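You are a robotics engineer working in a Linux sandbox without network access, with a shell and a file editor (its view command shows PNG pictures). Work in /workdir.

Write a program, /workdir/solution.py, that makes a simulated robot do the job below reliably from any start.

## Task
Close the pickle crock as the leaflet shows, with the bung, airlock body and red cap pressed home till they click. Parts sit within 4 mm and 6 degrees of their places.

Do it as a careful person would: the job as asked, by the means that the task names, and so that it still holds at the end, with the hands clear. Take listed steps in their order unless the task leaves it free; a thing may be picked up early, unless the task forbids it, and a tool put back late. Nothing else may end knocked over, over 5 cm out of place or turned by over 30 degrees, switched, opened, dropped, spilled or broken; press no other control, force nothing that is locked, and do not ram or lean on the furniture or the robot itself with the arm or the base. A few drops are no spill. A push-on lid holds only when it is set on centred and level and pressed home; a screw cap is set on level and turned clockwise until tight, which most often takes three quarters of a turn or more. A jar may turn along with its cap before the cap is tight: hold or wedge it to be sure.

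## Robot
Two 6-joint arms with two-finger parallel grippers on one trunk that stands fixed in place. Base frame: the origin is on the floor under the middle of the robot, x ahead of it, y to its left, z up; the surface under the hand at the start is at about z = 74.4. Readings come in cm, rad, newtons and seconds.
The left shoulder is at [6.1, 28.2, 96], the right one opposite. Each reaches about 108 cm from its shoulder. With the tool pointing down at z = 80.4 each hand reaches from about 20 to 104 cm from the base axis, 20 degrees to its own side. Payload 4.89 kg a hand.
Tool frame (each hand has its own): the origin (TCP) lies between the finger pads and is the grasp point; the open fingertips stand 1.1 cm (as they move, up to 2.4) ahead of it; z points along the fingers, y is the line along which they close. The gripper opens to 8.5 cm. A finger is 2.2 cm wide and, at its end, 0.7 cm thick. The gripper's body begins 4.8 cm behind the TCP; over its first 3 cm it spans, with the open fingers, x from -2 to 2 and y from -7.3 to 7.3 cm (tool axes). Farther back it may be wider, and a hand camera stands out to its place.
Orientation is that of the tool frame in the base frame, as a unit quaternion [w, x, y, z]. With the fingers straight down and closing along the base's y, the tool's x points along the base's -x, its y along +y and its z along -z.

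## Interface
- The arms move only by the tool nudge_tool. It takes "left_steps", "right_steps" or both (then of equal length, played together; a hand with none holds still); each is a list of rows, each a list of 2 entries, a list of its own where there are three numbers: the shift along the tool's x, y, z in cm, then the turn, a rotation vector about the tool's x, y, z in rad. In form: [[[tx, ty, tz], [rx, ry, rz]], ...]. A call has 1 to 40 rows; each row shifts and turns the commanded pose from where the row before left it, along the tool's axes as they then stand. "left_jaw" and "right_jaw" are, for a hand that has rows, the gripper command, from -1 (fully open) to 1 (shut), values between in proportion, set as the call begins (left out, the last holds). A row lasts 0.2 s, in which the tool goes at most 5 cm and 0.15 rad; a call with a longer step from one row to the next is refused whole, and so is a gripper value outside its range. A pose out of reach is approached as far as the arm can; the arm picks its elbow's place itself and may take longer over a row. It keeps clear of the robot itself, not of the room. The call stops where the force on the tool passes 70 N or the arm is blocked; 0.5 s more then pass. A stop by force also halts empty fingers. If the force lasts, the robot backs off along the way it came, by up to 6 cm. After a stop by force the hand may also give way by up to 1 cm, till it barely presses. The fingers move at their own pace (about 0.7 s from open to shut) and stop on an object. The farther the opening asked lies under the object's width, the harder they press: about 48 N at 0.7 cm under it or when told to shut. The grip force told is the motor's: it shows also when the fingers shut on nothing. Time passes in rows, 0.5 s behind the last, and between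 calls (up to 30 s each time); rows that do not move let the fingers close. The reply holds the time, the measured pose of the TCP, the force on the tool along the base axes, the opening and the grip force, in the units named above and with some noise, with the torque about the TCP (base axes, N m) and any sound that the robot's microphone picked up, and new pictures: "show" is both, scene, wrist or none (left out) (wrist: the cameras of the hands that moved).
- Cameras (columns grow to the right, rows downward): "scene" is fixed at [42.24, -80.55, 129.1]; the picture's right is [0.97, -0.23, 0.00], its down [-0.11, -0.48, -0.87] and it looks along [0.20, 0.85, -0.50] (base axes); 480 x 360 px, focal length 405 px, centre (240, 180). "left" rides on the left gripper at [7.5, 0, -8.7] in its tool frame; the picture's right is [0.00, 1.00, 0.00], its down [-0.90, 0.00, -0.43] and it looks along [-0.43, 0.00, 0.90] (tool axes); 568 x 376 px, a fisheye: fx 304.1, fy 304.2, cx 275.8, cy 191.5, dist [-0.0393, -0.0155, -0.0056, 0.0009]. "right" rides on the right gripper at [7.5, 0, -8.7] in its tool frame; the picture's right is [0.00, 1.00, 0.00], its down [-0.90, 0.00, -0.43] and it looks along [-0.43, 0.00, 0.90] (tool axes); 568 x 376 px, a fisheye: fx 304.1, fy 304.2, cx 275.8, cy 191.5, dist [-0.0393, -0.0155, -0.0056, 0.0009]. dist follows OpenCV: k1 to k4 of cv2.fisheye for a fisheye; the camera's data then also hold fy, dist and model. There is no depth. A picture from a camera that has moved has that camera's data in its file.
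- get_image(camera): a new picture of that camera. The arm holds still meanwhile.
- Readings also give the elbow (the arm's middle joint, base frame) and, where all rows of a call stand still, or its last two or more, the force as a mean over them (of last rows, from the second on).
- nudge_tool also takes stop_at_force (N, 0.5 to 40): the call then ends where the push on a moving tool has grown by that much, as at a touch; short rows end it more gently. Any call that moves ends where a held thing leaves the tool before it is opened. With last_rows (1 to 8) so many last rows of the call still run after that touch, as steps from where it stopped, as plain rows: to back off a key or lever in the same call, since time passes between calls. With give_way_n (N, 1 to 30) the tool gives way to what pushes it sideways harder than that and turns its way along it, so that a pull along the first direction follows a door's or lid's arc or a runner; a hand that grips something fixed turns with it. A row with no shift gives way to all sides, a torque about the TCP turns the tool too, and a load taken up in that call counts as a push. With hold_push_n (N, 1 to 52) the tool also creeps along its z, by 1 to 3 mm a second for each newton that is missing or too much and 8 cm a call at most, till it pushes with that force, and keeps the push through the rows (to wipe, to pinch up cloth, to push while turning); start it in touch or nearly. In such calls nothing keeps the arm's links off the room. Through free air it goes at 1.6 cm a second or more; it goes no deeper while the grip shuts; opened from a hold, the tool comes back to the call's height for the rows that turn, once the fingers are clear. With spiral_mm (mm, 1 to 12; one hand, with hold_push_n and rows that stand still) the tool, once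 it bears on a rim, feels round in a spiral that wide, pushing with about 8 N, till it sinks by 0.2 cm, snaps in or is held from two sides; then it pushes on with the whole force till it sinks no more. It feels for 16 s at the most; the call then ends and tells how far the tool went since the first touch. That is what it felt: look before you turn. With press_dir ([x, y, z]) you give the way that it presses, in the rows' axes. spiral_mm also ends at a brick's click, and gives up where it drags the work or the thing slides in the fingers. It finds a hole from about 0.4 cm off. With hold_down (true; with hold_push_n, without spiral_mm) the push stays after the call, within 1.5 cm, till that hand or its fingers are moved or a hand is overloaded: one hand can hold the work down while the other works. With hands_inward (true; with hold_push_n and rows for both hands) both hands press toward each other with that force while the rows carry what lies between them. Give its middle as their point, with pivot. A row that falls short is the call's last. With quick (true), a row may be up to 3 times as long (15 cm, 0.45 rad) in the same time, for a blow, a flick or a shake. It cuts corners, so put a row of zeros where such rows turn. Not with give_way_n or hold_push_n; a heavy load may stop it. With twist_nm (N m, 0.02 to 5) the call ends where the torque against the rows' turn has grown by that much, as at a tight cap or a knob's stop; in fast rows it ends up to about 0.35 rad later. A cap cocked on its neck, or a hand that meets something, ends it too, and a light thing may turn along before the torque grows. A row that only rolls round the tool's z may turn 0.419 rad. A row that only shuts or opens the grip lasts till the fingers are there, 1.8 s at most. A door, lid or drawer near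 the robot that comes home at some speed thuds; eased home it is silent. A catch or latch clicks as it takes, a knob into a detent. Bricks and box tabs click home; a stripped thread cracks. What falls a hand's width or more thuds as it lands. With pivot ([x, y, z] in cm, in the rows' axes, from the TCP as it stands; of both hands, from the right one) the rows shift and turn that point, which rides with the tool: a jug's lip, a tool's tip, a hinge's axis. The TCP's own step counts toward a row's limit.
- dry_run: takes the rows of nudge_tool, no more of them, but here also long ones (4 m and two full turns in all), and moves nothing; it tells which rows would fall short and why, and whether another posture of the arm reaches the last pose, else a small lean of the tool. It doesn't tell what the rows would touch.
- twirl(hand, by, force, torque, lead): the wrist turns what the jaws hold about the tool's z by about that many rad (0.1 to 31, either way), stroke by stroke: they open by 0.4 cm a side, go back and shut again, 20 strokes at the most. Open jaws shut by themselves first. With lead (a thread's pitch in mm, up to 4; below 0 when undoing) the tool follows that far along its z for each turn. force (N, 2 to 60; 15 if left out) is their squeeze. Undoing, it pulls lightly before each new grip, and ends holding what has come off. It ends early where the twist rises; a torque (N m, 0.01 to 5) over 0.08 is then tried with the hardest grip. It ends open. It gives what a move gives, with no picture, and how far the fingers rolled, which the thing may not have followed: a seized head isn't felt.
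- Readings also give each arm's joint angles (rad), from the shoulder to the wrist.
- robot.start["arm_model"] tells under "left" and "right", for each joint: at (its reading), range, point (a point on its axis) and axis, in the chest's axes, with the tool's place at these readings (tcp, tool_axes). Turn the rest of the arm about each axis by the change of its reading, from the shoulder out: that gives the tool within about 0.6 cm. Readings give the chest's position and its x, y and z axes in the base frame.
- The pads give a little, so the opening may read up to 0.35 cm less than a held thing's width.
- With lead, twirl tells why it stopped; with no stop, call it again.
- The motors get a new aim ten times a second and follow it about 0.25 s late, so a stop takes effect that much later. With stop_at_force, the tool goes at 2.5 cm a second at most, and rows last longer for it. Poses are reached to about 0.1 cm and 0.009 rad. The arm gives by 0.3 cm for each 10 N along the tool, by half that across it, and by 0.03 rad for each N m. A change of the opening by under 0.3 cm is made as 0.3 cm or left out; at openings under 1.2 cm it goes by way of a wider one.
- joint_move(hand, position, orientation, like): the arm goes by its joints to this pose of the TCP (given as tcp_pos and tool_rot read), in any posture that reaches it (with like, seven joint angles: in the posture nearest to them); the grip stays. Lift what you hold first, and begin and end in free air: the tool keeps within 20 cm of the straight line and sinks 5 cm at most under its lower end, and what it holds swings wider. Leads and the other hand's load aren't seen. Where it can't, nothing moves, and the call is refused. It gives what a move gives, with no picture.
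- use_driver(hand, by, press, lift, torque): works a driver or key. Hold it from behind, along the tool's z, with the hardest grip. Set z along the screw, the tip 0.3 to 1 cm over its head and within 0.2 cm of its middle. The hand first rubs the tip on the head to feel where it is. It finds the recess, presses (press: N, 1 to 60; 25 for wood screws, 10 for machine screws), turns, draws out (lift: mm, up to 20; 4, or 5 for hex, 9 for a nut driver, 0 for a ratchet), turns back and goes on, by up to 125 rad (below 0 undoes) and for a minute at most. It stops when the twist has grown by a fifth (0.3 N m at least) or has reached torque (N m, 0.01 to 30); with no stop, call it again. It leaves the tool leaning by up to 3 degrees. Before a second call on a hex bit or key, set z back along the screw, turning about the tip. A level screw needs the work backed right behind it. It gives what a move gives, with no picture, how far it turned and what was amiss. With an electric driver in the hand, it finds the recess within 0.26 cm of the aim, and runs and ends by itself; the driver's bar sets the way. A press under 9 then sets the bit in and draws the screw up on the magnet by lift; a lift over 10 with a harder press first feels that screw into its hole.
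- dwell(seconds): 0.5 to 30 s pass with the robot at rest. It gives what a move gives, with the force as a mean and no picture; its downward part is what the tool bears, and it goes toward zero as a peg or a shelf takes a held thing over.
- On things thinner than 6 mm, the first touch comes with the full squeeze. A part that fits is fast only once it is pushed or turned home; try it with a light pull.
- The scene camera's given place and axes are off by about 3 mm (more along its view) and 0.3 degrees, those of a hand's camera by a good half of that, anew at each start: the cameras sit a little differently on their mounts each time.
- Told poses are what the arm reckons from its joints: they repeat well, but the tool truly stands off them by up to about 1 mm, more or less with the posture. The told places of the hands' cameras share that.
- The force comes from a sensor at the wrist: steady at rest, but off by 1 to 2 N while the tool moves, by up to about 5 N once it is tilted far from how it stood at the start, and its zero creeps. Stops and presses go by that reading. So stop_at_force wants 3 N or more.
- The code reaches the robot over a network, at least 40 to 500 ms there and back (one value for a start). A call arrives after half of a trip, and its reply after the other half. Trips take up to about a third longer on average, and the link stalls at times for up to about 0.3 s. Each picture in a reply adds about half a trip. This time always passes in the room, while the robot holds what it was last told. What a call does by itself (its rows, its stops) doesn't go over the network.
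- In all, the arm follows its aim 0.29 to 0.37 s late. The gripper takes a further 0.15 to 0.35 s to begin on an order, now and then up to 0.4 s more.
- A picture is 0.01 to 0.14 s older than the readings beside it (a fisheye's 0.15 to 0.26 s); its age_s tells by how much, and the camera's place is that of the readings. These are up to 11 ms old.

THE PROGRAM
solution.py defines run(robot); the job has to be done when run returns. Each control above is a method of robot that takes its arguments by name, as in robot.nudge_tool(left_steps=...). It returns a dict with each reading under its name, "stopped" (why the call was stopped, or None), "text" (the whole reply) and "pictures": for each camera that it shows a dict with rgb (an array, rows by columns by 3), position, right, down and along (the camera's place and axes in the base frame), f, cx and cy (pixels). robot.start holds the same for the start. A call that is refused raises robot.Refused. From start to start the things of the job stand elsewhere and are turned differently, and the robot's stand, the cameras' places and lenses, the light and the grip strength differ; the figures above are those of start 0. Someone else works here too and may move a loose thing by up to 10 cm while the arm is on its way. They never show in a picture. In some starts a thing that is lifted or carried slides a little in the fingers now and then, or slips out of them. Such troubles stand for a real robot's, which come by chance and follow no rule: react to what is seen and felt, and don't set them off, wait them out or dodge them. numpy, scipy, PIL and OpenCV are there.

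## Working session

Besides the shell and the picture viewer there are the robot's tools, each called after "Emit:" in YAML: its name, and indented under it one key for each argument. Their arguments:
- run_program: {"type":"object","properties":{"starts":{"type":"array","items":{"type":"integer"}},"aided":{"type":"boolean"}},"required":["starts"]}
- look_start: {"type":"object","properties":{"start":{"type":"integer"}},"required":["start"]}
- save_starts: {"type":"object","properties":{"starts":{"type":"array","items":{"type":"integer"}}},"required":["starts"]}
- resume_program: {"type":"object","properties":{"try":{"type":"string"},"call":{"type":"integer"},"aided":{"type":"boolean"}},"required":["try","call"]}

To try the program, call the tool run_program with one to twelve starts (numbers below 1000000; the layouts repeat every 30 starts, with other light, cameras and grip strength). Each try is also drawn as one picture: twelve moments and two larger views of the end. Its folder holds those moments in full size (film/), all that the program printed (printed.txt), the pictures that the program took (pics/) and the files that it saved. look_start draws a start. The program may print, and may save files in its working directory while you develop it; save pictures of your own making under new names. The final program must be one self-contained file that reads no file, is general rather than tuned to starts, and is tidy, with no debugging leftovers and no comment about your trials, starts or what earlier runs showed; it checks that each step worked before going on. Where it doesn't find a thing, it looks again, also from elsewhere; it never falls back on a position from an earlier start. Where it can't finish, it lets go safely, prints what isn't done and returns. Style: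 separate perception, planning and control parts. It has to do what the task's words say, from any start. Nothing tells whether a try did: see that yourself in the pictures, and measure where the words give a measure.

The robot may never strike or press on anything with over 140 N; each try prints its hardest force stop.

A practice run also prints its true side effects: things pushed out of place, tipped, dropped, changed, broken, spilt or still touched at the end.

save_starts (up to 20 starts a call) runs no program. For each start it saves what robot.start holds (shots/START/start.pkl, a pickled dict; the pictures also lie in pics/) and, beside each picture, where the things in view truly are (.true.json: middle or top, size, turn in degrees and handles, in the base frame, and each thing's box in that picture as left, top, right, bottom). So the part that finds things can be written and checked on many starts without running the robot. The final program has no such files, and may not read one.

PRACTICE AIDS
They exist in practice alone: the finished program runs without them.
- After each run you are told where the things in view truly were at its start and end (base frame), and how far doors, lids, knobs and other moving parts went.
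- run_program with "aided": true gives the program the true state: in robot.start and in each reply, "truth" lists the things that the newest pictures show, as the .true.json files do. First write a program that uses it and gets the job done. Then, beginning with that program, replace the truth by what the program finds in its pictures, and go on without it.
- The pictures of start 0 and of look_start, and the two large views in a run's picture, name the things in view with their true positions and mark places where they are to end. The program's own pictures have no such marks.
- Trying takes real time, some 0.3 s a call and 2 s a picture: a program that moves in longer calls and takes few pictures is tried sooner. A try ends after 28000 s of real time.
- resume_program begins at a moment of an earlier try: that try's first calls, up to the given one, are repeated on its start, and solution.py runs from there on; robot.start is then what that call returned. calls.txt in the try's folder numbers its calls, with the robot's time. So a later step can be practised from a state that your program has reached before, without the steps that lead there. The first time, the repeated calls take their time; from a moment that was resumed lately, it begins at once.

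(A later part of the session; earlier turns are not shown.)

```bash
cd /workdir && cat build.sh && cat dev/pdrop.py && wc -l src/*.py && ls
```

```text
#!/bin/bash
cd /workdir; cat src/*.py > solution.py; for f in "$@"; do cat dev/$f.py >> solution.py; done; python -c "import ast;ast.parse(open('/workdir/solution.py').read())"

# dev: let the plate go where it is sighted over the crock
_ch=Job.check_hold; _D=[]
def _c(self,view):
    r=_ch(self,view)
    if not _D:
        _D.append(1); h=self.hand; print('INJECT plate drop'); h.send([STILL],h.opening+1.5)
    return r
Job.check_hold=_c
STEPS=STEPS[:1]
   217 src/a_head.py
   285 src/b_view.py
   503 src/c_find.py
   551 src/d_plan.py
   211 src/e_control.py
   369 src/f_job.py
  2136 total
build.sh
dev
pics
runs
shots
solution.py
src
start0
```

```bash
cd /workdir && cat src/a_head.py src/d_plan.py
```

```text
"""Close the pickle crock: plate, two weights, gasket, lid, bung, airlock body, float, cap.

Lengths are in cm, angles in rad, forces in N, all in the robot's base frame unless noted.
The file has five parts: the model of the parts, perception, planning, control and the job.
"""
from dataclasses import dataclass, replace
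from functools import cached_property
from itertools import chain, cycle, product

import cv2
import numpy as np
from scipy import ndimage
from scipy.spatial.transform import Rotation

# ======================================================================================
# Model: geometry helpers, the gripper and the parts
# ======================================================================================

X, Y, UP = np.eye(3)
SIDES = {"left": 1, "right": -1}
TOOL_DOWN = np.diag([-1.0, 1.0, -1.0])
FULL_OPENING = 8.5
PAD_HALF_WIDTH = 1.1
TABLE_GUESS = 74.4
CAMERA_MOUNT = np.array([7.5, 0.0, -8.7])
CAMERA_PITCH = 0.4447
CAMERA_AXES = np.array([[0.0, 1.0, 0.0],
                        [-np.cos(CAMERA_PITCH), 0.0, -np.sin(CAMERA_PITCH)],
                        [-np.sin(CAMERA_PITCH), 0.0, np.cos(CAMERA_PITCH)]])


def norm(v):
    return np.linalg.norm(v, axis=-1)


def unit(v):
    return v / (norm(v)[..., None] + 1e-12)


def turn(rotvec):
    return Rotation.from_rotvec(rotvec).as_matrix()


def rotvec(matrix):
    return Rotation.from_matrix(matrix).as_rotvec()


def angle_between(a, b):
    return float(np.arctan2(norm(np.cross(a, b)), a @ b))


def heading(yaw):
    return np.array([np.cos(yaw), np.sin(yaw), 0.0])


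def at_height(point, z):
    return np.array([point[0], point[1], z])


def fingertip(opening):
    """How far the fingertips stand ahead of the TCP; they swing on links 5.7 cm long."""
    return np.sqrt(5.7 ** 2 - (opening / 2 - 0.65) ** 2) - 3.3


@dataclass(frozen=True, eq=False)
class Pose:
    """A frame: origin p and axes in the columns of R."""
    p: np.ndarray
    R: np.ndarray

    def outward(self, points):
        return points @ self.R.T + self.p

    def inward(self, points):
        return (points - self.p) @ self.R

    def shifted(self, shift):
        return Pose(self.p + shift, self.R)

    def turned(self, rotation, pivot):
        return Pose(pivot + rotation @ (self.p - pivot), rotation @ self.R)

    def times(self, other):
        return Pose(self.outward(other.p), self.R @ other.R)

    def inverse(self):
        return Pose(-self.p @ self.R, self.R.T)

    @property
    def axis(self):
        return self.R[:, 2]


@dataclass(frozen=True, eq=False)
class Shape:
    """A round part: its bulk as coaxial tubes (inner radius, outer radius, from z, to z) and the
    circles (radius, z) that show as edges. Other shapes have only straight edges."""
    name: str
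    colour: str = ""
    tubes: tuple = ()
    rims: tuple = ()
    edges: tuple = ()
    rims_below: tuple = ()  # circles that show from underneath only

    @cached_property
    def radius(self):
        return max(tube[1] for tube in self.tubes)

    @cached_property
    def height(self):
        return max(tube[3] for tube in self.tubes)

    @cached_property
    def waist(self):
        """How far along the axis the middle of the widest stretch lies."""
        widest = [tube for tube in self.tubes if tube[1] == self.radius]
        return (widest[0][2] + widest[-1][3]) / 2


def mirrored(edges):
    return tuple(np.array(edge) * [1, side, 1] for edge in edges for side in (1, -1))


CROCK = Shape("crock", "brown",
              ((0, 6.2, 0, 7.5), (5.4, 6.2, 7.5, 12.2), (5.6, 7.38, 12.2, 13.0), (6.95, 7.38, 13.0, 14.6)),
              ((6.2, 0.2), (5.38, 7.5), (5.4, 11.45), (6.95, 14.6), (7.38, 14.6)))
PLATE = Shape("brine plate", "white", ((0, 5.25, 0, 0.4), (0, 0.78, 0.4, 4.7), (0, 0.5, 4.7, 5.0)),
              ((5.25, 0.4), (0.78, 4.7), (0.5, 5.0)), rims_below=((5.22, 0),))
WEIGHT = Shape("weight", "blue", ((1.1, 2.9, 0, 0.2), (0.88, 2.9, 0.2, 1.5), (1.1, 2.9, 1.5, 1.7)),
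               ((2.9, 0), (2.9, 1.7), (0.88, 1.5), (1.1, 1.7)))
GASKET = Shape("gasket", "orange", ((5.55, 6.7, 0, 0.9),), ((5.55, 0), (6.7, 0), (5.55, 0.9), (6.7, 0.9)))
LID = Shape("lid", "brown", ((1.08, 6.7, 0, 0.7), (1.08, 2.1, 0.7, 2.7), (1.25, 2.1, 2.7, 2.9)),
            ((6.7, 0.1), (6.7, 0.7), (1.08, 2.7), (1.25, 2.9), (2.1, 2.9)))
BUNG = Shape("bung", "black", ((0.52, 0.88, 0, 0.15), (0.52, 1.02, 0.15, 1.2), (0.52, 1.7, 1.2, 2.3),
                               (0.7, 1.62, 2.3, 2.5)),
             ((0.52, 0), (0.88, 0), (1.7, 1.2), (1.69, 2.42), (0.52, 2.3)))
STEM_RADIUS = 0.5
BODY = Shape("airlock body", "glass", ((0, 0.4, 0, 0.12), (0, STEM_RADIUS, 0.12, 2.0), (0, 1.75, 2.0, 2.4),
                                       (1.45, 1.75, 2.4, 7.2)),
             ((0.4, 0), (1.76, 2.03), (1.43, 7.1), (1.75, 7.15)))
FLOAT = Shape("float", "green", ((0.8, 1.1, 0, 3.05), (0, 1.0, 3.05, 3.2)),
              ((0.8, 0), (1.09, 0), (0.99, 3.2)))
CAP = Shape("red cap", "red", ((1.8, 2.14, 0, 1.25), (0, 2.0, 1.25, 1.4)),
            ((1.8, 0), (2.14, 0), (2.14, 1.25), (2.0, 1.4)))
DISCS = (PLATE, GASKET, LID)
OVERTURNED = 2.37  # the lean of the plate when it rests on its rim and the tip of its stem
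HOLDER = Shape("airlock holder", "wood", ((0, 5.0, 0, 2.4),))

LEAFLET_HALF_WIDTH, LEAFLET_RUN, LEAFLET_HEIGHT = 21.0, 13.4, 26.5
LEAFLET_FRONT = np.array([-LEAFLET_HEIGHT, 0, LEAFLET_RUN]) / np.hypot(LEAFLET_HEIGHT, LEAFLET_RUN)
LEAFLET = Shape("leaflet", "paper", edges=mirrored((
    ((0, 0, 0.2), (0, LEAFLET_HALF_WIDTH, 0.2)),
    ((0, LEAFLET_HALF_WIDTH, 0.2), (LEAFLET_RUN, LEAFLET_HALF_WIDTH, LEAFLET_HEIGHT)))))

# The worktop's origin is the middle of its front edge; walls rise just beyond its left and back edges.
WORKTOP_HALF_WIDTH, WORKTOP_DEPTH, WALL_GAP = 68.0, 80.0, 2.0
WORKTOP = Shape("worktop", "teal")

# The outline of the open fingers as the hand camera sees it, in the tool frame.
FINGERS = Shape("fingers", edges=mirrored((
    ((0.472, 4.27, 1.136), (-0.728, 4.27, 1.132)),
    ((-1.128, 4.299, 0.329), (-1.128, 4.294, -2.171)),
    ((1.072, 4.35, 0.85), (1.072, 4.8, 0.86)),
    ((1.072, 4.955, 0.73), (1.072, 4.955, 0.179)),
    ((1.072, 5.315, -0.471), (1.072, 5.318, -2.471)),
    ((1.072, 5.854, -3.39), (1.072, 6.299, -3.554)),
    ((1.072, 7.555, -4.071), (1.072, 7.443, -4.969)),
)))


@dataclass(frozen=True, eq=False)
class Thing:
    """A shape at a pose whose origin is the middle of its foot."""
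    shape: Shape
    pose: Pose

    def point(self, along):
        return self.pose.p + along * self.pose.axis

    @property
    def middle(self):
        return self.point(self.shape.height / 2) if self.shape.tubes else self.pose.p

    @property
    def lean(self):
        return angle_between(self.pose.axis, UP)

    @property
    def on_its_side(self):
        return np.sin(self.lean) > 0.3

    def shifted(self, shift):
        return Thing(self.shape, self.pose.shifted(shift))

    def turned(self, rotation, pivot=None):
        return Thing(self.shape, self.pose.turned(rotation, self.middle if pivot is None else pivot))

    def flipped(self):
        return self.turned(turn(np.pi * self.pose.R[:, 0]), self.point(self.shape.waist))

    def hull(self, count=16):
        """Points on the outer rims of all tubes."""
        ring = np.array([heading(a) for a in np.linspace(0, 2 * np.pi, count, endpoint=False)])
        return self.pose.outward(np.concatenate(
            [ring * outer + UP * z for _, outer, low, high in self.shape.tubes for z in (low, high)]))

    @property
    def bottom(self):
        return self.hull(48)[:, 2].min()

    def resting(self, z):
        """The same thing raised or lowered so that it rests on the level z."""
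        return self.shifted(UP * (z - self.bottom))


def upright(shape, point, z):
    return Thing(shape, Pose(at_height(point, z), np.eye(3)))


# ======================================================================================
# Planning: the leaflet's steps, reach and clearance, grasps and routes
# ======================================================================================

@dataclass(frozen=True)
class Grip:
    """Where the pads take a part: its width there, the span along its axis, and how far off it."""
    width: float
    low: float
    high: float
    off_axis: float = 0.0
    squeeze: float = 0.9

    @property
    def opening(self):
        return self.width + GRASP_PLAY


GRIPS = {PLATE: Grip(1.56, 2.6, 4.7), WEIGHT: Grip(5.8, 0.55, 1.7), GASKET: Grip(1.15, 0.3, 0.9, off_axis=6.125),
         LID: Grip(4.2, 1.1, 2.9), BUNG: Grip(3.4, 1.4, 2.5, squeeze=0.6), BODY: Grip(3.5, 3.0, 6.2),
         FLOAT: Grip(2.2, 2.2, 3.2, squeeze=0.5), CAP: Grip(4.3, 0.3, 1.4)}


@dataclass(frozen=True)
class Step:
    """A step of the leaflet. The heights are those of the part's foot over the table."""
    name: str
    shape: Shape
    guide: Shape          # what it goes into or onto
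    clear: float          # above all that is already in the crock
    entered: float        # below all that a badly aimed part could catch on
    release: float        # as far down as the fingers can take it
    home: float           # where it ends
    most_tilt: float = 0  # how far the tool may lean from the vertical while setting it in
    snaps: bool = False


STEPS = (Step("brine plate", PLATE, CROCK, 14.6, 8.1, 7.5, 7.5),
         Step("first weight", WEIGHT, PLATE, 14.6, 8.9, 8.1, 7.9),
         Step("second weight", WEIGHT, PLATE, 14.6, 10.3, 9.6, 9.6),
         Step("gasket", GASKET, CROCK, 14.6, 14.5, 14.25, 13.0),
         Step("lid", LID, CROCK, 14.6, 14.35, 13.9, 13.9, most_tilt=0.55),
         Step("bung", BUNG, LID, 16.8, 16.7, 15.6, 15.6, snaps=True),
         Step("airlock body", BODY, BUNG, 18.1, 17.2, 16.1, 16.1, most_tilt=1.1, snaps=True),
         Step("float", FLOAT, BODY, 23.3, 22.0, 21.1, 19.3),
         Step("red cap", CAP, BODY, 23.3, 23.0, 22.45, 22.45, snaps=True))

YAWS = np.radians(np.arange(-180, 180, 15))
HOVER = 5.5
GRASP_PLAY, PINCH_PLAY = 1.6, 0.9
RIM_BITE, RIM_RUN_IN, RIM_RELEASE = UP * 1.5, 2.5, 6.5
CAP_RELEASES = ((1.0, 0.7), (0.7, 4.9))  # lean and height at which an upturned cap is let go to right it
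PARKED_HAND = Shape("other hand", tubes=((0, 11.0, 0, 35.0),))
TRUNK = Shape("trunk", tubes=((0, 17.0, 0, 130.0),))


def parking(side):
    return Pose(np.array([35.0, 39.0 * SIDES[side], 110.0]), TOOL_DOWN)


def survey_stations(side):
    """High poses from which a hand's camera covers its half of the worktop."""
    places = ((72, 39), (72, 14), (46, 14), (46, 39))
    return [Pose(np.array([x, y * SIDES[side], 108.0]), TOOL_DOWN) for x, y in places]


def tool_rotation(yaw, tilt):
    """Fingers down, tilted toward the camera's side by tilt, then turned about the vertical."""
    return turn(UP * yaw) @ turn(Y * tilt) @ TOOL_DOWN


def yaw_of(tool):
    return np.arctan2(-tool.R[0, 1], tool.R[1, 1])


class Arm:
    """The kinematics of one arm in its elbow-up posture; the right arm is the left one mirrored."""

    def __init__(self, start, side):
        model = start["arm_model"][side]
        self.mirror = np.array([1.0, SIDES[side], 1.0])
        joints = np.array(model["point"]) * self.mirror
        across = np.array(model["axis"][1]) * self.mirror * SIDES[side]
        self.base = joints[0] + np.array(start["chest position"]) * self.mirror
        self.offsets = (joints - joints[0]) @ across
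        flat = joints - self.offsets[:, None] * across
        self.upper, self.fore = norm(flat[3] - flat[2]), norm(flat[4] - flat[3])
        to_tool = np.array(model["tcp"]) * self.mirror - joints[5]
        self.wrist = abs(to_tool @ (np.array(model["axis"][5]) * self.mirror))
        self.hand = np.sqrt(to_tool @ to_tool - self.wrist ** 2)
        self.limits = np.delete(np.array(model["range"]), 2, 0) + [0.08, -0.08]
        self.limits[2, 0], self.limits[4] = 0.25, (0.4, np.pi - 0.4)

    def solve(self, poses):
        """For tool poses: the joint angles, whether they are reached, and points along the links."""
        p, x, z = (np.array(vectors) * self.mirror for vectors in
                   zip(*((pose.p, pose.R[:, 0], pose.axis) for pose in poses)))
        wrist = p - self.hand * z - self.base
        swing = (np.arctan2(wrist[:, 1], wrist[:, 0])
                 - np.arcsin(np.clip(self.offsets[5] / norm(wrist[:, :2]), -1, 1)))
        ahead = np.stack([np.cos(swing), np.sin(swing), 0 * swing], -1)
        across = np.cross(UP, ahead)
        link = unit(np.cross(z, across))
        knuckle = wrist - self.wrist * link
        out, up = (knuckle * ahead).sum(1), knuckle[:, 2]
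        bend = np.arccos(np.clip((out ** 2 + up ** 2 - self.upper ** 2 - self.fore ** 2)
                                 / (2 * self.upper * self.fore), -1, 1))
        lift = np.arctan2(out, up) - np.arctan2(self.fore * np.sin(bend), self.upper + self.fore * np.cos(bend))
        pitch = np.arctan2(-link[:, 2], (link * ahead).sum(1))
        joints = np.stack([-swing, lift, bend, lift + bend - pitch, np.arccos(-(z * across).sum(1).clip(-1, 1)),
                           np.arctan2((x * np.cross(z, link)).sum(1), -(x * link).sum(1))], 1)
        reached = ((joints > self.limits[:, 0]) & (joints < self.limits[:, 1])).all(1) & (out > 8)
        elbow = self.upper * (np.sin(lift)[:, None] * ahead + np.cos(lift)[:, None] * UP)
        fore_end = knuckle - self.offsets[5] * across
        bars = ((elbow + self.offsets[1] * across, elbow, 3), (elbow, fore_end, 10),
                (fore_end + 2 * across, knuckle, 5), (knuckle - 3 * link, wrist, 5), (wrist - 4 * z, wrist + 9 * z, 5))
        links = np.concatenate([np.linspace(*bar, axis=1) for bar in bars], 1)
        return joints, reached, (links + self.base) * self.mirror

    def rotation(self, joints):
        """The tool's axes at these joint angles."""
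        ahead, pitch = heading(-joints[0]), joints[1] + joints[2] - joints[3]
        across, link = np.cross(UP, ahead), np.cos(pitch) * ahead - np.sin(pitch) * UP
        z = np.sin(joints[4]) * np.cross(across, link) - np.cos(joints[4]) * across
        x = np.sin(joints[5]) * np.cross(z, link) - np.cos(joints[5]) * link
        x, z = x * self.mirror, z * self.mirror
        return np.stack([x, np.cross(z, x), z], 1)

    def drawn_in(self, pose):
        """The pose, moved level toward the arm's base as far as is needed to reach it."""
        inward = unit(at_height(self.base * self.mirror - pose.p, 0))
        poses = [pose.shifted(inward * distance) for distance in range(40)]
        return poses[self.solve(poses)[1].argmax()]

    def leg(self, start, goal):
        """Poses along a straight line; the tool turns the way that the wrist's joints allow."""
        joints = self.solve([start, goal])[0]
        change = abs(joints[1] - joints[0])
        swept = sum(norm(rotvec(self.rotation(a).T @ self.rotation(b)))
                    for a, b in zip(np.linspace(*joints, 7), np.linspace(*joints, 7)[1:]))
        count = int(max(norm(goal.p - start.p) / 2.0, swept / 0.06, change[5] / 0.07)) + 1
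< truncated lines 361-521 >
...sp: Pose
    opening: float
    stopover: Thing = None   # where it is set down, to be taken anew
    makeshift: bool = False  # whether it is just pinched as it lies
    by_rim: bool = False     # whether the fingers slide over its rim

    def arrival(self, grasp):
        """Where the hand comes down for a grasp: on it, or just short of the rim."""
        return grasp.shifted(-RIM_RUN_IN * self.by_rim * grasp.axis)

    @property
    def hover(self):
        return self.arrival(self.grasp).shifted(UP * HOVER)


class Planner:
    """Chooses hands, grasps and routes that are within reach and keep clear of things."""

    def __init__(self, start):
        self.arms = {side: Arm(start, side) for side in SIDES}
        self.scene = None
        self.cap_releases = cycle(CAP_RELEASES)

    def own_body(self, side):
        """What a working arm has to keep clear of: the trunk, and the other arm's shoulder and parked hand."""
        other = next(name for name in SIDES if name != side)
        shoulder, hand = self.arms[other].base * self.arms[other].mirror, parking(other).p
        return [upright(TRUNK, np.zeros(3), 0), upright(TRUNK, shoulder, 0), upright(PARKED_HAND, hand, hand[2] - 3)]

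    def clearance(self, side, poses, opening, without=(), held=None, pads=True):
        """For each tool pose, the least gap between the arm and the scene; negative if out of reach."""
        _, reached, links = self.arms[side].solve(poses)
        gaps = np.full(len(poses), -9.0)
        if not reached.any():
            return gaps
        balls = gripper_balls(opening)[0 if pads else PAD_BALLS:]
        if held:
            balls = np.concatenate([balls, np.pad(held.hull(12), ((0, 0), (0, 1)), constant_values=0.15)])
        hand = np.array([pose.outward(balls[:, :3]) for pose, ok in zip(poses, reached) if ok])
        points = np.concatenate([hand, links[reached]], 1)
        radii = np.concatenate([balls[:, 3], np.full(links.shape[1], 4.8)])
        things = self.scene.things(without) + self.own_body(side)
        over_table = np.where(radii > 1, points[..., 2] - self.scene.table + 1, np.inf)
        gaps[reached] = (np.min([over_table] + [distance_to(thing, points) for thing in things], 0) - radii).min(1)
        return gaps

    def awkwardness(self, side, poses, gaps):
        """A cost for tight gaps, a stretched elbow and a far-turned wrist; infinite where it can't be done."""
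        joints = self.arms[side].solve(poses)[0]
        cost = (3 * ramp(gaps, 2.5, 0.3) ** 2 + ramp(joints[:, 2], 0.55, 0.25) + 0.08 * joints[:, 5] ** 2
                + ramp(abs(joints[:, 4] - np.pi / 2), 0.7, 1.2))
        return np.where(gaps > 0.3, cost, np.inf)

    def grasp_costs(self, side, part, poses, opening):
        gaps = np.min([self.clearance(side, [pose.shifted(UP * rise) for pose in poses], opening, [part])
                       for rise in (0, HOVER / 2, HOVER)], 0)
        return self.awkwardness(side, poses, gaps) + [1.5 * angle_between(pose.axis, -UP) for pose in poses]

    def seating_costs(self, side, step, held):
        """The cost of setting a held part in its seat, for each of YAWS."""
        poses = [tool_for(held, seat_of(step, self.scene), yaw) for yaw in YAWS]
        tilt = angle_between(poses[0].axis, -UP)
        opening = GRIPS[step.shape].width + 0.8
        above = [sighting(step, pose) for pose in poses]
        lowest = [pose.shifted(UP * (step.release - step.home)) for pose in poses]
        inside = self.scene.stack if step.release < CROCK.height - 1 else ()
        gaps = np.minimum(self.clearance(side, above, opening),
                          self.clearance(side, lowest, opening, inside, pads=False))
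        return self.awkwardness(side, above, gaps) + (2.5 * tilt ** 2 if tilt < step.most_tilt + 0.4 else np.inf)

    def needed_tilt(self, step):
        """How far the tool has to lean for a hand to reach the step's seat at all."""
        part = upright(step.shape, np.zeros(3), 0)
        for poses in standing_grasps(part):
            if any(np.isfinite(self.seating_costs(side, step, in_tool(part, poses[0])).min()) for side in SIDES):
                return angle_between(poses[0].axis, -UP)
        return 0.0

    def stopover_costs(self, side, held, spot, without=()):
        """The cost of setting a held part down as the spot shows, for each of YAWS."""
        poses = [tool_for(held, spot, yaw) for yaw in YAWS]
        opening = GRIPS[held.shape].opening
        gaps = np.min([self.clearance(side, [pose.shifted(UP * rise) for pose in poses], opening, without)
                       for rise in (0, HOVER)], 0)
        return self.awkwardness(side, poses, gaps) + 2.5 * angle_between(poses[0].axis, -UP) ** 2

    def options(self, part):
        """The best grasp of each group for each hand, as (cost, side, grasp), cheapest first."""
        found = []
        for side in SIDES:
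            for poses in lying_grasps(part) if part.on_its_side else standing_grasps(part):
                costs = self.grasp_costs(side, part, poses, GRIPS[part.shape].opening)
                found.append((costs.min(), side, poses[costs.argmin()]))
        return cheapest_first(found)

    def direct(self, part, step, busy=None):
        """Transfers that take a part straight to its seat, the best first."""
        ways, most_tilt = [], max(step.most_tilt, self.needed_tilt(step))
        for cost, side, grasp in self.options(part):
            held = in_tool(part, grasp)
            if angle_between(held.pose.axis, -UP) < most_tilt + 0.02:
                ways.append((cost + self.seating_costs(side, step, held).min() + 0.2 * (side != busy), side, grasp))
        return [Transfer(side, grasp, GRIPS[part.shape].opening) for _, side, grasp in cheapest_first(ways)]

    def free_spots(self, part):
        """Places on the worktop with room for the part and the hand, the handiest first."""
        spots = self.scene.crock.pose.p + grid(40, 2.5)
        room = np.min([footprint_gap(thing, spots) - (7 if thing.shape in (CROCK, LEAFLET, WORKTOP) else 0)
                       for thing in self.scene.things([part])], 0) - max(part.shape.radius, part.shape.height / 2)
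        reach = np.max([norm((spots - arm.base * arm.mirror)[:, :2]) for arm in self.arms.values()], 0)
        cost = norm(spots - part.middle) + 3 * np.maximum(reach - 82, 0) + 4 * np.maximum(6 - room, 0)
        return spread_out(spots[room > 2][np.argsort(cost[room > 2])], 6, 8)

    def by_stopover(self, part):
        """Transfers that leave the part handier than it lies now.

        An upturned part is laid on its side. The cap would fall back from there, so it is tipped further
        and let go over the table, differently from try to try.
        """
        lean, rise = np.pi / 2 if part.shape is BODY or part.lean > 2 else 0.0, 0.0
        if part.shape is CAP and lean:
            lean, rise = next(self.cap_releases)
        options = self.options(part)
        for place in self.free_spots(part):
            spot = upright(part.shape, place, 0).turned(turn(Y * lean)).resting(self.scene.table + rise)
            ways = [(cost + self.stopover_costs(side, in_tool(part, grasp), spot, [part]).min(), side, grasp)
                    for cost, side, grasp in options]
            for _, side, grasp in cheapest_first(ways):
                yield Transfer(side, grasp, GRIPS[part.shape].opening, spot)

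    def by_pinch(self, part):
        """Transfers that take a hemmed-in part, as it lies, to a free place."""
        options = []
        for side in SIDES:
            for risk, width, poses in pinches(part):
                costs = self.grasp_costs(side, part, poses, width + PINCH_PLAY)
                options.append((costs.min() + risk, side, poses[costs.argmin()], width + PINCH_PLAY))
        spots = [part.shifted(place - part.middle).resting(self.scene.table) for place in self.free_spots(part)]
        for _, side, grasp, opening in cheapest_first(options):
            for spot in spots:
                if np.isfinite(self.grasp_costs(side, part, [carried_along(grasp, part, spot)], opening)[0]):
                    yield Transfer(side, grasp, opening, spot, makeshift=True)
                    break

    def by_rim(self, part):
        """Transfers that take the overturned plate by the raised side of its rim and set it down rolled over."""
        uphill = unit(UP - part.pose.axis[2] * part.pose.axis)
        options = cheapest_first((self.grasp_costs(side, part, [grasp], opening)[0] + risk, side, grasp, opening)
                                 for side in SIDES for risk, opening, grasp in rim_grasps(part, uphill))
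        for place in self.free_spots(part):
            spots = [part.turned(turn(UP * yaw) @ turn(np.pi * uphill)).shifted(place - part.middle)
                     .resting(self.scene.table) for yaw in YAWS]
            ways = []
            for cost, side, grasp, opening in options:
                to_tool = flat_on_pads(in_tool(part, grasp)).pose.inverse()
                costs = self.grasp_costs(side, part, [spot.pose.times(to_tool) for spot in spots], RIM_RELEASE)
                ways.append((cost + costs.min(), Transfer(side, grasp, opening, spots[costs.argmin()], True, True)))
            yield from (transfer for _, transfer in cheapest_first(ways))

    def transfer(self, part, step, busy):
        """The best transfer for which the hand has a clear way to the part, or None."""
        if part.shape is PLATE and part.lean > 2:
            transfers = self.by_rim(part)
        else:
            transfers = chain(self.direct(part, step, busy), self.by_stopover(part), self.by_pinch(part))
        for transfer in transfers:
            if self.route(transfer.side, parking(transfer.side), transfer.hover, transfer.opening):
                return transfer
        return None

    def spare_spot(self, side, part, held):
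        """Where a held part can be set aside, or None."""
        lean = np.pi / 2 if part.shape is BODY else 0.0
        spots = [upright(part.shape, place, 0).turned(turn(Y * lean)).resting(self.scene.table)
                 for place in self.free_spots(part)]
        return min(spots, key=lambda spot: self.stopover_costs(side, held, spot).min(), default=None)

    def stopover_pose(self, side, step, held, spot, now):
        """The tool pose for setting a part down so that it can be taken well from there, or None."""
        poses = [tool_for(held, spot, yaw) for yaw in YAWS]
        costs = self.stopover_costs(side, held, spot) + [0.3 * norm(rotvec(pose.R @ now.R.T)) for pose in poses]
        return next((pose for _, pose in cheapest_first(zip(costs, poses))
                     if held.shape is not BODY or self.direct(in_base(held, pose), step)), None)

    def pressing(self, seat, opening, busy):
        """A hand and the pose in which its fingertips bear on top of a seated part, or None."""
        top = seat.point(seat.shape.height)
        found = []
        for side in SIDES:
            for tilt in (0, -0.25, -0.5):
                poses = [Pose(top + UP * 0.8 * abs(np.sin(tilt)) - R[:, 2] * fingertip(opening), R)
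                         for R in (tool_rotation(yaw, tilt) for yaw in YAWS)]
                above = [pose.shifted(UP * 3) for pose in poses]
                costs = self.awkwardness(side, above, self.clearance(side, above, opening))
                found.append((costs.min() - 10 * tilt + 0.5 * (side != busy), side, poses[costs.argmin()]))
        return next((option[1:] for option in cheapest_first(found)), None)

    def viewpoints(self, point, distance, busy, avoid=()):
        """Hands and poses that look at a point from about a distance and not along the avoided views."""
        found = []
        for side in SIDES:
            settings = [(tool_rotation(yaw, tilt), abs(tilt), factor) for yaw in YAWS[::2]
                        for tilt in (0, -0.3, -0.55) for factor in (1, 1.3, 1.7)]
            sight = unit(np.array([-0.33, 0, 1]))
            poses = [Pose(point - R @ (CAMERA_MOUNT + sight * distance * factor), R) for R, _, factor in settings]
            costs = self.awkwardness(side, poses, self.clearance(side, poses, FULL_OPENING) - 1)
            for pose, cost, (_, tilt, factor) in zip(poses, costs, settings):
                eye = pose.outward(CAMERA_MOUNT)
                if np.isfinite(cost):
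                    cost += 5 * hides(self.scene.crock, point + UP + grid(3, 3), eye).mean()
                    cost += sum(3 * ramp(angle_between(eye - point, view.camera.p - point), 0.45, 0) for view in avoid)
                    found.append((cost + tilt + 2 * factor + 0.8 * (side != busy), side, pose))
        return [option[1:] for option in cheapest_first(found)]

    def courses(self, side, start, goal):
        """The corners of ways from start to goal: up, across and down, the plainest first.

        The way up or down may slant away from the crock or along the tool, the way across may swing toward the arm.
        """
        arm = self.arms[side]
        low, high = sorted((start.p[2], goal.p[2]))
        heights = [high, *np.arange(high + 3, self.scene.table + 42, 3), *np.arange(high - 5, low, -5)]
        outward = [unit(at_height(pose.p - self.scene.crock.middle, 0)) * (pose.p[2] < self.scene.table + CROCK.height)
                   for pose in (start, goal)]
        home = at_height(arm.base * arm.mirror + 45 * X - 14 * SIDES[side] * Y, 0)
        for aside, back, detour in ((0, 0, 0), (5, 0, 0), (0, 10, 0), (0, 0, 0.4), (0, 0, 0.8)):
            ends = [pose.shifted(aside * out - back * pose.axis) for pose, out in zip((start, goal), outward)]
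            for height in heights:
                over = [arm.drawn_in(Pose(at_height(pose.p, height), pose.R)) for pose in ends]
                if detour:
                    via = (1 - detour) * (over[0].p + over[1].p) / 2 + detour * (home + UP * height)
                    over[1:1] = [Pose(via, start.R), Pose(via, goal.R)]
                yield [start, *over, goal]

    def route(self, side, start, goal, opening, held=None):
        """Closely spaced poses along the first course that keeps clear, or None."""
        arm = self.arms[side]
        ends = self.clearance(side, [start, goal], opening, held=held)
        for margin in (2.0, 0.6):
            for corners in self.courses(side, start, goal):
                poses = [pose for a, b in zip(corners, corners[1:]) for pose in arm.leg(a, b)]
                places = np.array([pose.p for pose in poses])
                needed = np.min([end - 0.15 + 0.1 * np.maximum(norm((places - pose.p)[:, :2]) - 1, 0)
                                 for end, pose in zip(ends, (start, goal))], 0).clip(-1, margin)
                smooth = abs(np.diff(arm.solve([start, *poses])[0][:, 5])).max() < 1
                if smooth and (self.clearance(side, poses, opening, held=held) > needed)[1:].all():
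                    return poses
        return None
```

```bash
cd /workdir && sed -n 140,310p src/d_plan.py
```

```text
        change = abs(joints[1] - joints[0])
        swept = sum(norm(rotvec(self.rotation(a).T @ self.rotation(b)))
                    for a, b in zip(np.linspace(*joints, 7), np.linspace(*joints, 7)[1:]))
        count = int(max(norm(goal.p - start.p) / 2.0, swept / 0.06, change[5] / 0.07)) + 1
        return [Pose(p, self.rotation(q)) for p, q in zip(np.linspace(start.p, goal.p, count + 1)[1:-1],
                                                          np.linspace(*joints, count + 1)[1:-1])] + [goal]


PAD_BALLS = 12


def gripper_balls(opening):
    """Balls (x, y, z, radius) that cover the pads, the rest of the gripper and its camera."""
    tip, inner = fingertip(opening), opening / 2
    fingers = ((0.8, inner + 0.35, tip - 0.35, 0.4), (0.6, inner + 0.65, tip - 1.5, 0.65),
               (0.6, inner + 0.65, tip - 3.0, 0.7), (0.7, inner + 2.0, tip - 5.2, 1.1),
               (0.9, inner / 2 + 3.9, -6.0, 1.25), (0.9, 5.8, -8.2, 1.25), (0.0, 2.0, -7.0, 2.3))
    return np.array([(sx * x, sy * y, z, radius) for x, y, z, radius in fingers for sx in (1, -1) for sy in (1, -1)]
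                    + [(0, 0, -12.5, 4.4), (-4.3, 0, -10.2, 2.5), (8.1, 0, -9.9, 2.3), (5.3, 0, -11.6, 1.2)])


def distance_to(thing, points):
    """How far points lie outside a thing; for the worktop, from its walls."""
    x, y, z = np.moveaxis(thing.pose.inward(points), -1, 0)
    if thing.shape is WORKTOP:
        return np.minimum(WORKTOP_DEPTH - x, WORKTOP_HALF_WIDTH - y) + WALL_GAP
    if thing.shape is LEAFLET:
        before = thing.pose.inward(points) @ LEAFLET_FRONT
        return np.max([before, abs(y) - LEAFLET_HALF_WIDTH, z - LEAFLET_HEIGHT], 0) - 0.4
    out = np.hypot(x, y)
    gaps = [np.stack([np.maximum(inner - out, out - outer), np.maximum(low - z, z - high)], -1)
            for inner, outer, low, high in thing.shape.tubes]
    return np.min([norm(np.maximum(gap, 0)) + np.minimum(gap.max(-1), 0) for gap in gaps], 0)


def standing_grasps(part):
    """Ways to take a part that stands on either end, in groups that leave it sitting alike in the hand."""
    grip, height = GRIPS[part.shape], part.shape.height
    way_up = np.sign(part.pose.axis[2])
    low = grip.low if way_up > 0 else max(height - grip.high, 0.4 * height - 0.3)
    frame = Pose(part.middle, turn(np.cross(UP, way_up * part.pose.axis)))
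    groups = []
    for tilt in np.radians([0, -10, -20, -30, -38, -45, -50, 10, 20, 30, 38, 45]):
        for wall in (1, -1) if grip.off_axis else (0,):
            toward_corner = np.clip(1.5 * np.sin(tilt), -0.45, 0.45)
            contact = np.array([-toward_corner, wall * grip.off_axis, fingertip(grip.width)])
            level = low - height / 2 + (PAD_HALF_WIDTH - abs(toward_corner)) * abs(np.sin(tilt))
            rotations = [tool_rotation(yaw, tilt) for yaw in YAWS]
            groups.append([frame.times(Pose(UP * level - R @ contact, R)) for R in rotations])
    return groups


def lying_grasps(part):
    """Ways to take a part that lies on its side, with the fingers slanting toward one of its ends."""
    shape, axis = part.shape, part.pose.axis
    point = part.point(max(shape.waist, 0.6 * shape.height))
    room = point[2] - part.bottom - 0.4
    groups = []
    for toward_foot in np.radians([45, 52, 38, 30, 20, 10, 0, -15, -30, -45]):
        depth = min(1.1, (room - PAD_HALF_WIDTH * abs(np.sin(toward_foot))) / np.cos(toward_foot))
        for way in (1, -1):
            R = tool_rotation(np.arctan2(way * axis[1], way * axis[0]), way * toward_foot)
            groups.append([Pose(point - R[:, 2] * (fingertip(GRIPS[shape].width) - depth), R)])
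    return [] if GRIPS[shape].off_axis else groups


def pinches(part):
    """Makeshift holds on a part however it lies, as (risk, width, tool poses); deep and narrow ones are safest."""
    hull = part.hull(32)
    top = hull[:, 2].max()
    for level in (max(part.middle[2] - 0.6, part.bottom + 0.4), top - 1.1, top - 0.7):
        for yaw in YAWS + np.arctan2(part.pose.axis[1], part.pose.axis[0]):
            turned = hull @ turn(UP * yaw)
            bite = turned[hull[:, 2] > level]
            tip = at_height(turn(UP * yaw) @ (bite.min(0) + bite.max(0)) / 2, level)
            width = np.ptp(bite[:, 1])
            taper = np.ptp(turned[:, 1]) - width
            poses = [Pose(tip + UP * 0.6 * abs(R[2, 0]) - R[:, 2] * fingertip(width), R)
                     for R in (tool_rotation(yaw, tilt) for tilt in (0, -0.3, 0.3, -0.55, 0.55))
                     if width < FULL_OPENING - PINCH_PLAY]
            if poses:
                yield width + 10 * taper - 3 * (top - level), width, poses


def rim_grasps(part, uphill):
    """Holds on the faces of a leaning disc, as (risk, opening, tool pose); the fingers may be steeper than it is."""
    axis = part.pose.axis
    for angle, steeper, across in product((0, 0.4, -0.4, 0.8, -0.8), (0, 0.15, 0.3, 0.45), (axis, -axis)):
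        spoke = turn(axis * angle) @ uphill
        grasp = Pose(part.point(part.shape.waist) + spoke * (part.shape.radius + 0.6),
                     np.stack([np.cross(spoke, across), across, -spoke], 1))
        grasp = grasp.turned(turn(np.cross(axis, spoke) * steeper), grasp.outward(RIM_BITE))
        yield 25 * steeper, 1.5 + 1.8 * steeper, grasp


def tool_for(held, target, yaw):
    """The tool pose, turned by yaw, that brings a part held so (in the tool frame) to the target."""
    axis = held.pose.axis
    slant = np.arctan2(axis[0], -axis[2])
    tilt = min(((slant + way * target.lean + np.pi) % (2 * np.pi) - np.pi for way in (1, -1)), key=abs)
    R = tool_rotation(yaw, tilt)
    if target.lean < 0.3:
        R = turn(np.cross(R @ axis, target.pose.axis)) @ R
    return Pose(target.middle - R @ held.middle, R)


def in_tool(part, tool):
    return Thing(part.shape, tool.inverse().times(part.pose))


def in_base(held, tool):
    return Thing(held.shape, tool.times(held.pose))


def carried_along(tool, part, moved):
    """The tool pose that stands to the moved part as the given one stands to the part."""
    return moved.pose.times(part.pose.inverse()).times(tool)


def squared_up(held):
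    """A part in the tool frame as it sits once the pads have closed on it."""
    held = held.turned(turn(np.cross(held.pose.axis, unit(held.pose.axis * [1, 0, 1]))))
    return held.shifted(Y * (np.copysign(GRIPS[held.shape].off_axis, held.middle[1]) - held.middle[1]))


def flat_on_pads(held):
    """A disc in the tool frame as it sits once the pads have closed on its faces."""
    return held.turned(turn(np.cross(held.pose.axis, Y * np.sign(held.pose.axis[1]))), RIM_BITE)


def seat_of(step, scene):
    """Where a step's part belongs: centred on the part that guides it."""
    guide = scene.fitted_part(step.guide) or scene.crock
    return upright(step.shape, guide.point(guide.shape.height), scene.table + step.home)


def sits_in(part, seat):
    """Whether a part as seen sits in its seat.

    A picture tells a small part's height and lean less well. The float is judged by its top, as no more of it shows.
    """
    if part.shape is FLOAT:
        part = part.turned(seat.pose.R @ part.pose.R.T, part.point(FLOAT.height))
    offset = part.middle - seat.middle
    doubt = max(1.0, 4.0 / part.shape.radius)
    return norm(offset[:2]) < 0.4 and abs(offset[2]) < 0.3 * doubt and part.lean < 0.05 * doubt


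def sighting(step, seated):
    """The pose over the seat from which the camera sees the crock past the held part."""
    wide = step.shape in (PLATE, LID)
    back = -unit(at_height(seated.R[:, 0], 0)) * (2.5 if wide else 0)
    return seated.shifted(UP * (step.clear - step.home + (4.0 if wide else 2.0)) + back)


def cheapest_first(options):
    """Those of the options (cost, ...) that are possible, by rising cost."""
    return sorted((option for option in options if np.isfinite(option[0])), key=lambda option: option[0])


@dataclass(frozen=True, eq=False)
class Transfer:
    """Who takes a part and how."""
    side: str
    grasp: Pose
    opening: float
    stopover: Thing = None   # where it is set down, to be taken anew
    makeshift: bool = False  # whether it is just pinched as it lies
    by_rim: bool = False     # whether the fingers slide over its rim

    def arrival(self, grasp):
```

```bash
cd /workdir && cat src/e_control.py
```

```text
# ======================================================================================
# Control: moving a hand, gripping, feeling and pressing
# ======================================================================================

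STILL = [[0.0, 0.0, 0.0], [0.0, 0.0, 0.0]]
MOST_ROWS = 40
LONGEST_SHIFT, LONGEST_TURN = 4.2, 0.145
ARRIVED = 0.6
TOUCH_FORCE = 5.0
FIRM_SQUEEZE = 45.0
PRESS_FORCES = (15.0, 28.0, 40.0, 52.0)
ARM_STIFFNESS = 19.4


class Mishap(Exception):
    """Something did not go as planned, so the job has to look again."""


def jaw_for(opening):
    return float(np.clip(1 - 2 * opening / FULL_OPENING, -1, 1))


def rows_needed(start, goal, shift=LONGEST_SHIFT):
    return int(max(norm(goal.p - start.p) / shift, norm(rotvec(start.R.T @ goal.R)) / LONGEST_TURN)) + 1


def between(start, goal, share):
    return Pose(start.p + share * (goal.p - start.p), start.R @ turn(share * rotvec(start.R.T @ goal.R)))


def straight(start, goal, count):
    return [between(start, goal, (k + 1) / count) for k in range(count)]


def nudge(robot, hands, **arguments):
    try:
        return robot.nudge_tool(**arguments)
    except robot.Refused as refusal:
        for hand in hands:
            hand.forget_aim()
        raise Mishap(f"a move was refused ({refusal})") from refusal


class Hand:
    """One arm with its readings, its commanded pose (aim) and the part it holds (in the tool frame)."""

    def __init__(self, robot, side):
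        self.robot, self.side = robot, side
        self.mount = None
        self.held = None
        self.width = 0.0
        self.clicked = False
        self.readings = 0
        self.read(robot.start)

    def read(self, reply, in_touch=False):
        """Take in a reply. The commanded pose is not told: it is averaged from poses reached in free air."""
        w, x, y, z = reply[f"{self.side}_tool_rot"]
        self.pose = Pose(np.array(reply[f"{self.side}_tcp_pos"], float), Rotation.from_quat([x, y, z, w]).as_matrix())
        self.opening = reply[f"{self.side}_grip_width"]
        self.squeeze = reply[f"{self.side}_grip_force"]
        if not in_touch:
            self.readings += 1
            self.aim = between(self.aim, self.pose, 1 / self.readings) if self.readings > 1 else self.pose

    def forget_aim(self):
        self.aim, self.readings = self.pose, 0

    def view(self, reply):
        picture = reply["pictures"][self.side]
        tool = Pose(np.array(reply[f"{self.side}_tcp_pos"], float), told_camera(picture).R @ CAMERA_AXES)
        return View(picture, tool.times(self.mount), tool, reply[f"{self.side}_grip_width"])

    def rows_through(self, poses):
        rows = []
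        for pose in poses:
            rows.append([self.aim.inward(pose.p).tolist(), rotvec(self.aim.R.T @ pose.R).tolist()])
            self.aim = pose
        return rows

    def send(self, rows, opening=None, in_touch=False, **options):
        if opening is not None:
            options[f"{self.side}_jaw"] = jaw_for(opening)
        reply = nudge(self.robot, [self], **{f"{self.side}_steps": rows}, **options)
        self.read(reply, in_touch)
        self.clicked |= any(sound in (reply.get("heard") or "") for sound in ("snap", "click"))
        if self.held and (not self.grips(self.held.shape) or "left the tool" in (reply["stopped"] or "")):
            name, self.held = self.held.shape.name, None
            self.forget_aim()
            raise Mishap(f"the {name} slipped out of the fingers")
        return reply

    def check_arrival(self, reply):
        if not reply["stopped"] and norm(self.pose.p - self.aim.p) > ARRIVED:
            reply = self.send([STILL] * 3, in_touch=True)
        if reply["stopped"] or norm(self.pose.p - self.aim.p) > ARRIVED:
            self.forget_aim()
            raise Mishap(f"the {self.side} hand did not get where it was sent ({reply['stopped'] or 'fell short'})")

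    def follow(self, poses, opening=None):
        """Go through closely spaced poses in free air, leaving out those that lie on the way anyhow."""
        kept = [self.aim]
        for pose, following in zip(poses, poses[1:]):
            detour = norm(pose.p - kept[-1].p) + norm(following.p - pose.p) - norm(following.p - kept[-1].p)
            if detour > 0.05 or rows_needed(kept[-1], following) > 1:
                kept += straight(kept[-1], pose, rows_needed(kept[-1], pose))
        kept += straight(kept[-1], poses[-1], rows_needed(kept[-1], poses[-1]))
        for first in range(1, len(kept), MOST_ROWS):
            self.check_arrival(self.send(self.rows_through(kept[first:first + MOST_ROWS]), opening))

    def move(self, goal):
        """Go slowly on a straight line."""
        self.check_arrival(self.send(self.rows_through(straight(self.aim, goal, rows_needed(self.aim, goal, 1.5)))))

    def rise(self, distance):
        """Go straight up, gently at first. The first row also takes back what a press left in the aim."""
        here = Pose(at_height(self.aim.p, self.pose.p[2]), self.aim.R)
        heights = [h for h in (0.3, 0.8, *np.arange(1.6, distance, 1.5)) if h < distance] + [distance]
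        self.check_arrival(self.send(self.rows_through([here.shifted(UP * height) for height in heights])))

    def lower(self, goal):
        """Go straight down to a pose, or until the hand stops twice at one height; tells whether it bears."""
        for _ in range(4):
            before = self.pose.p[2]
            above = Pose(at_height(goal.p, self.aim.p[2]), goal.R)
            poses = straight(above, goal, min(rows_needed(above, goal, 0.35), MOST_ROWS))
            if not self.send(self.rows_through(poses), in_touch=True, stop_at_force=TOUCH_FORCE)["stopped"]:
                return False
            self.aim, self.readings = Pose(at_height(goal.p, self.pose.p[2]), goal.R), min(self.readings, 2)
            if before - self.pose.p[2] < 0.12:
                break
        return True

    def look(self):
        """A view from this hand's camera and one from the fixed camera."""
        reply = self.send([STILL] * 2, in_touch=True, show="both")
        fixed = reply["pictures"]["scene"]
        return self.view(reply), View(fixed, told_camera(fixed))

    def grips(self, shape):
        """Whether the fingers hold the part; the bung gives, and the plate's rim settles flat between the pads."""
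        give = 1.8 if shape in (BUNG, PLATE) else 0.5
        return self.squeeze > 2.5 and max(self.width - give, 0.15) < self.opening < self.width + 0.4

    def take(self, part, makeshift):
        """Close on a part between the fingers, harder if they chatter. A makeshift hold is as wide as it turns out."""
        grip, opening = GRIPS[part.shape], self.opening
        for squeeze in (grip.squeeze, 2 * grip.squeeze, grip.width):
            if not self.send([STILL] * 4, 0.0 if makeshift else grip.width - squeeze, in_touch=True)["stopped"]:
                break
        self.width = self.opening if makeshift else grip.width
        if not self.grips(part.shape):
            self.send([STILL], opening, in_touch=True)
            raise Mishap(f"the fingers did not get hold of the {part.shape.name}")
        self.held = in_tool(part, self.pose) if makeshift else squared_up(in_tool(part, self.pose))

    def take_by_rim(self, part, grasp):
        """Slide the fingers over a disc's rim, backing out at a touch, and close them on its faces."""
        start = self.aim
        rows = self.rows_through(straight(start, grasp, rows_needed(start, grasp, 0.35)))
        if self.send(rows, in_touch=True, stop_at_force=2 * TOUCH_FORCE)["stopped"]:
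            self.forget_aim()
            self.move(start)
            raise Mishap(f"the fingers met something on their way to the {part.shape.name}")
        self.take(part, makeshift=True)
        self.held = flat_on_pads(self.held)

    @property
    def load(self):
        """The held part where it is now."""
        return in_base(self.held, self.pose)

    def let_go(self, gap):
        """Open by a gap; gives the part as it was left."""
        part, self.held = self.load, None
        self.send([STILL] * 2, self.width + gap, in_touch=True)
        return part

    def push(self, force, **options):
        """Press straight down, gripping a held part firmly; the aim then lies as much deeper as the arm gives."""
        if self.held and self.squeeze < FIRM_SQUEEZE:
            self.send([STILL] * 2, 0.0, in_touch=True)
        self.send([STILL] * 8, in_touch=True, hold_push_n=force, press_dir=(-UP @ self.aim.R).tolist(), **options)
        self.aim, self.readings = Pose(self.pose.p - UP * force / ARM_STIFFNESS, self.aim.R), 0

    def press_home(self):
        """Press harder and harder until something clicks."""
        for force in PRESS_FORCES:
            if not self.clicked:
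                self.push(force)

    def ease_aside(self, shift, opening=None):
        """Take the load off the hand and move it level."""
        here = Pose(self.pose.p, self.aim.R)
        self.send(self.rows_through([here] + straight(here, here.shifted(shift), 4)), opening, in_touch=True)


def move_together(robot, hands, goals, **options):
    """Move both hands, open, on straight lines."""
    count = max(rows_needed(hand.aim, goal) for hand, goal in zip(hands, goals))
    for hand, goal in zip(hands, goals):
        options[f"{hand.side}_steps"] = hand.rows_through(straight(hand.aim, goal, count)) + [STILL] * 2
        options[f"{hand.side}_jaw"] = jaw_for(FULL_OPENING)
    reply = nudge(robot, hands, **options)
    for hand in hands:
        if reply["stopped"]:
            hand.forget_aim()
        hand.read(reply)
    return reply
```

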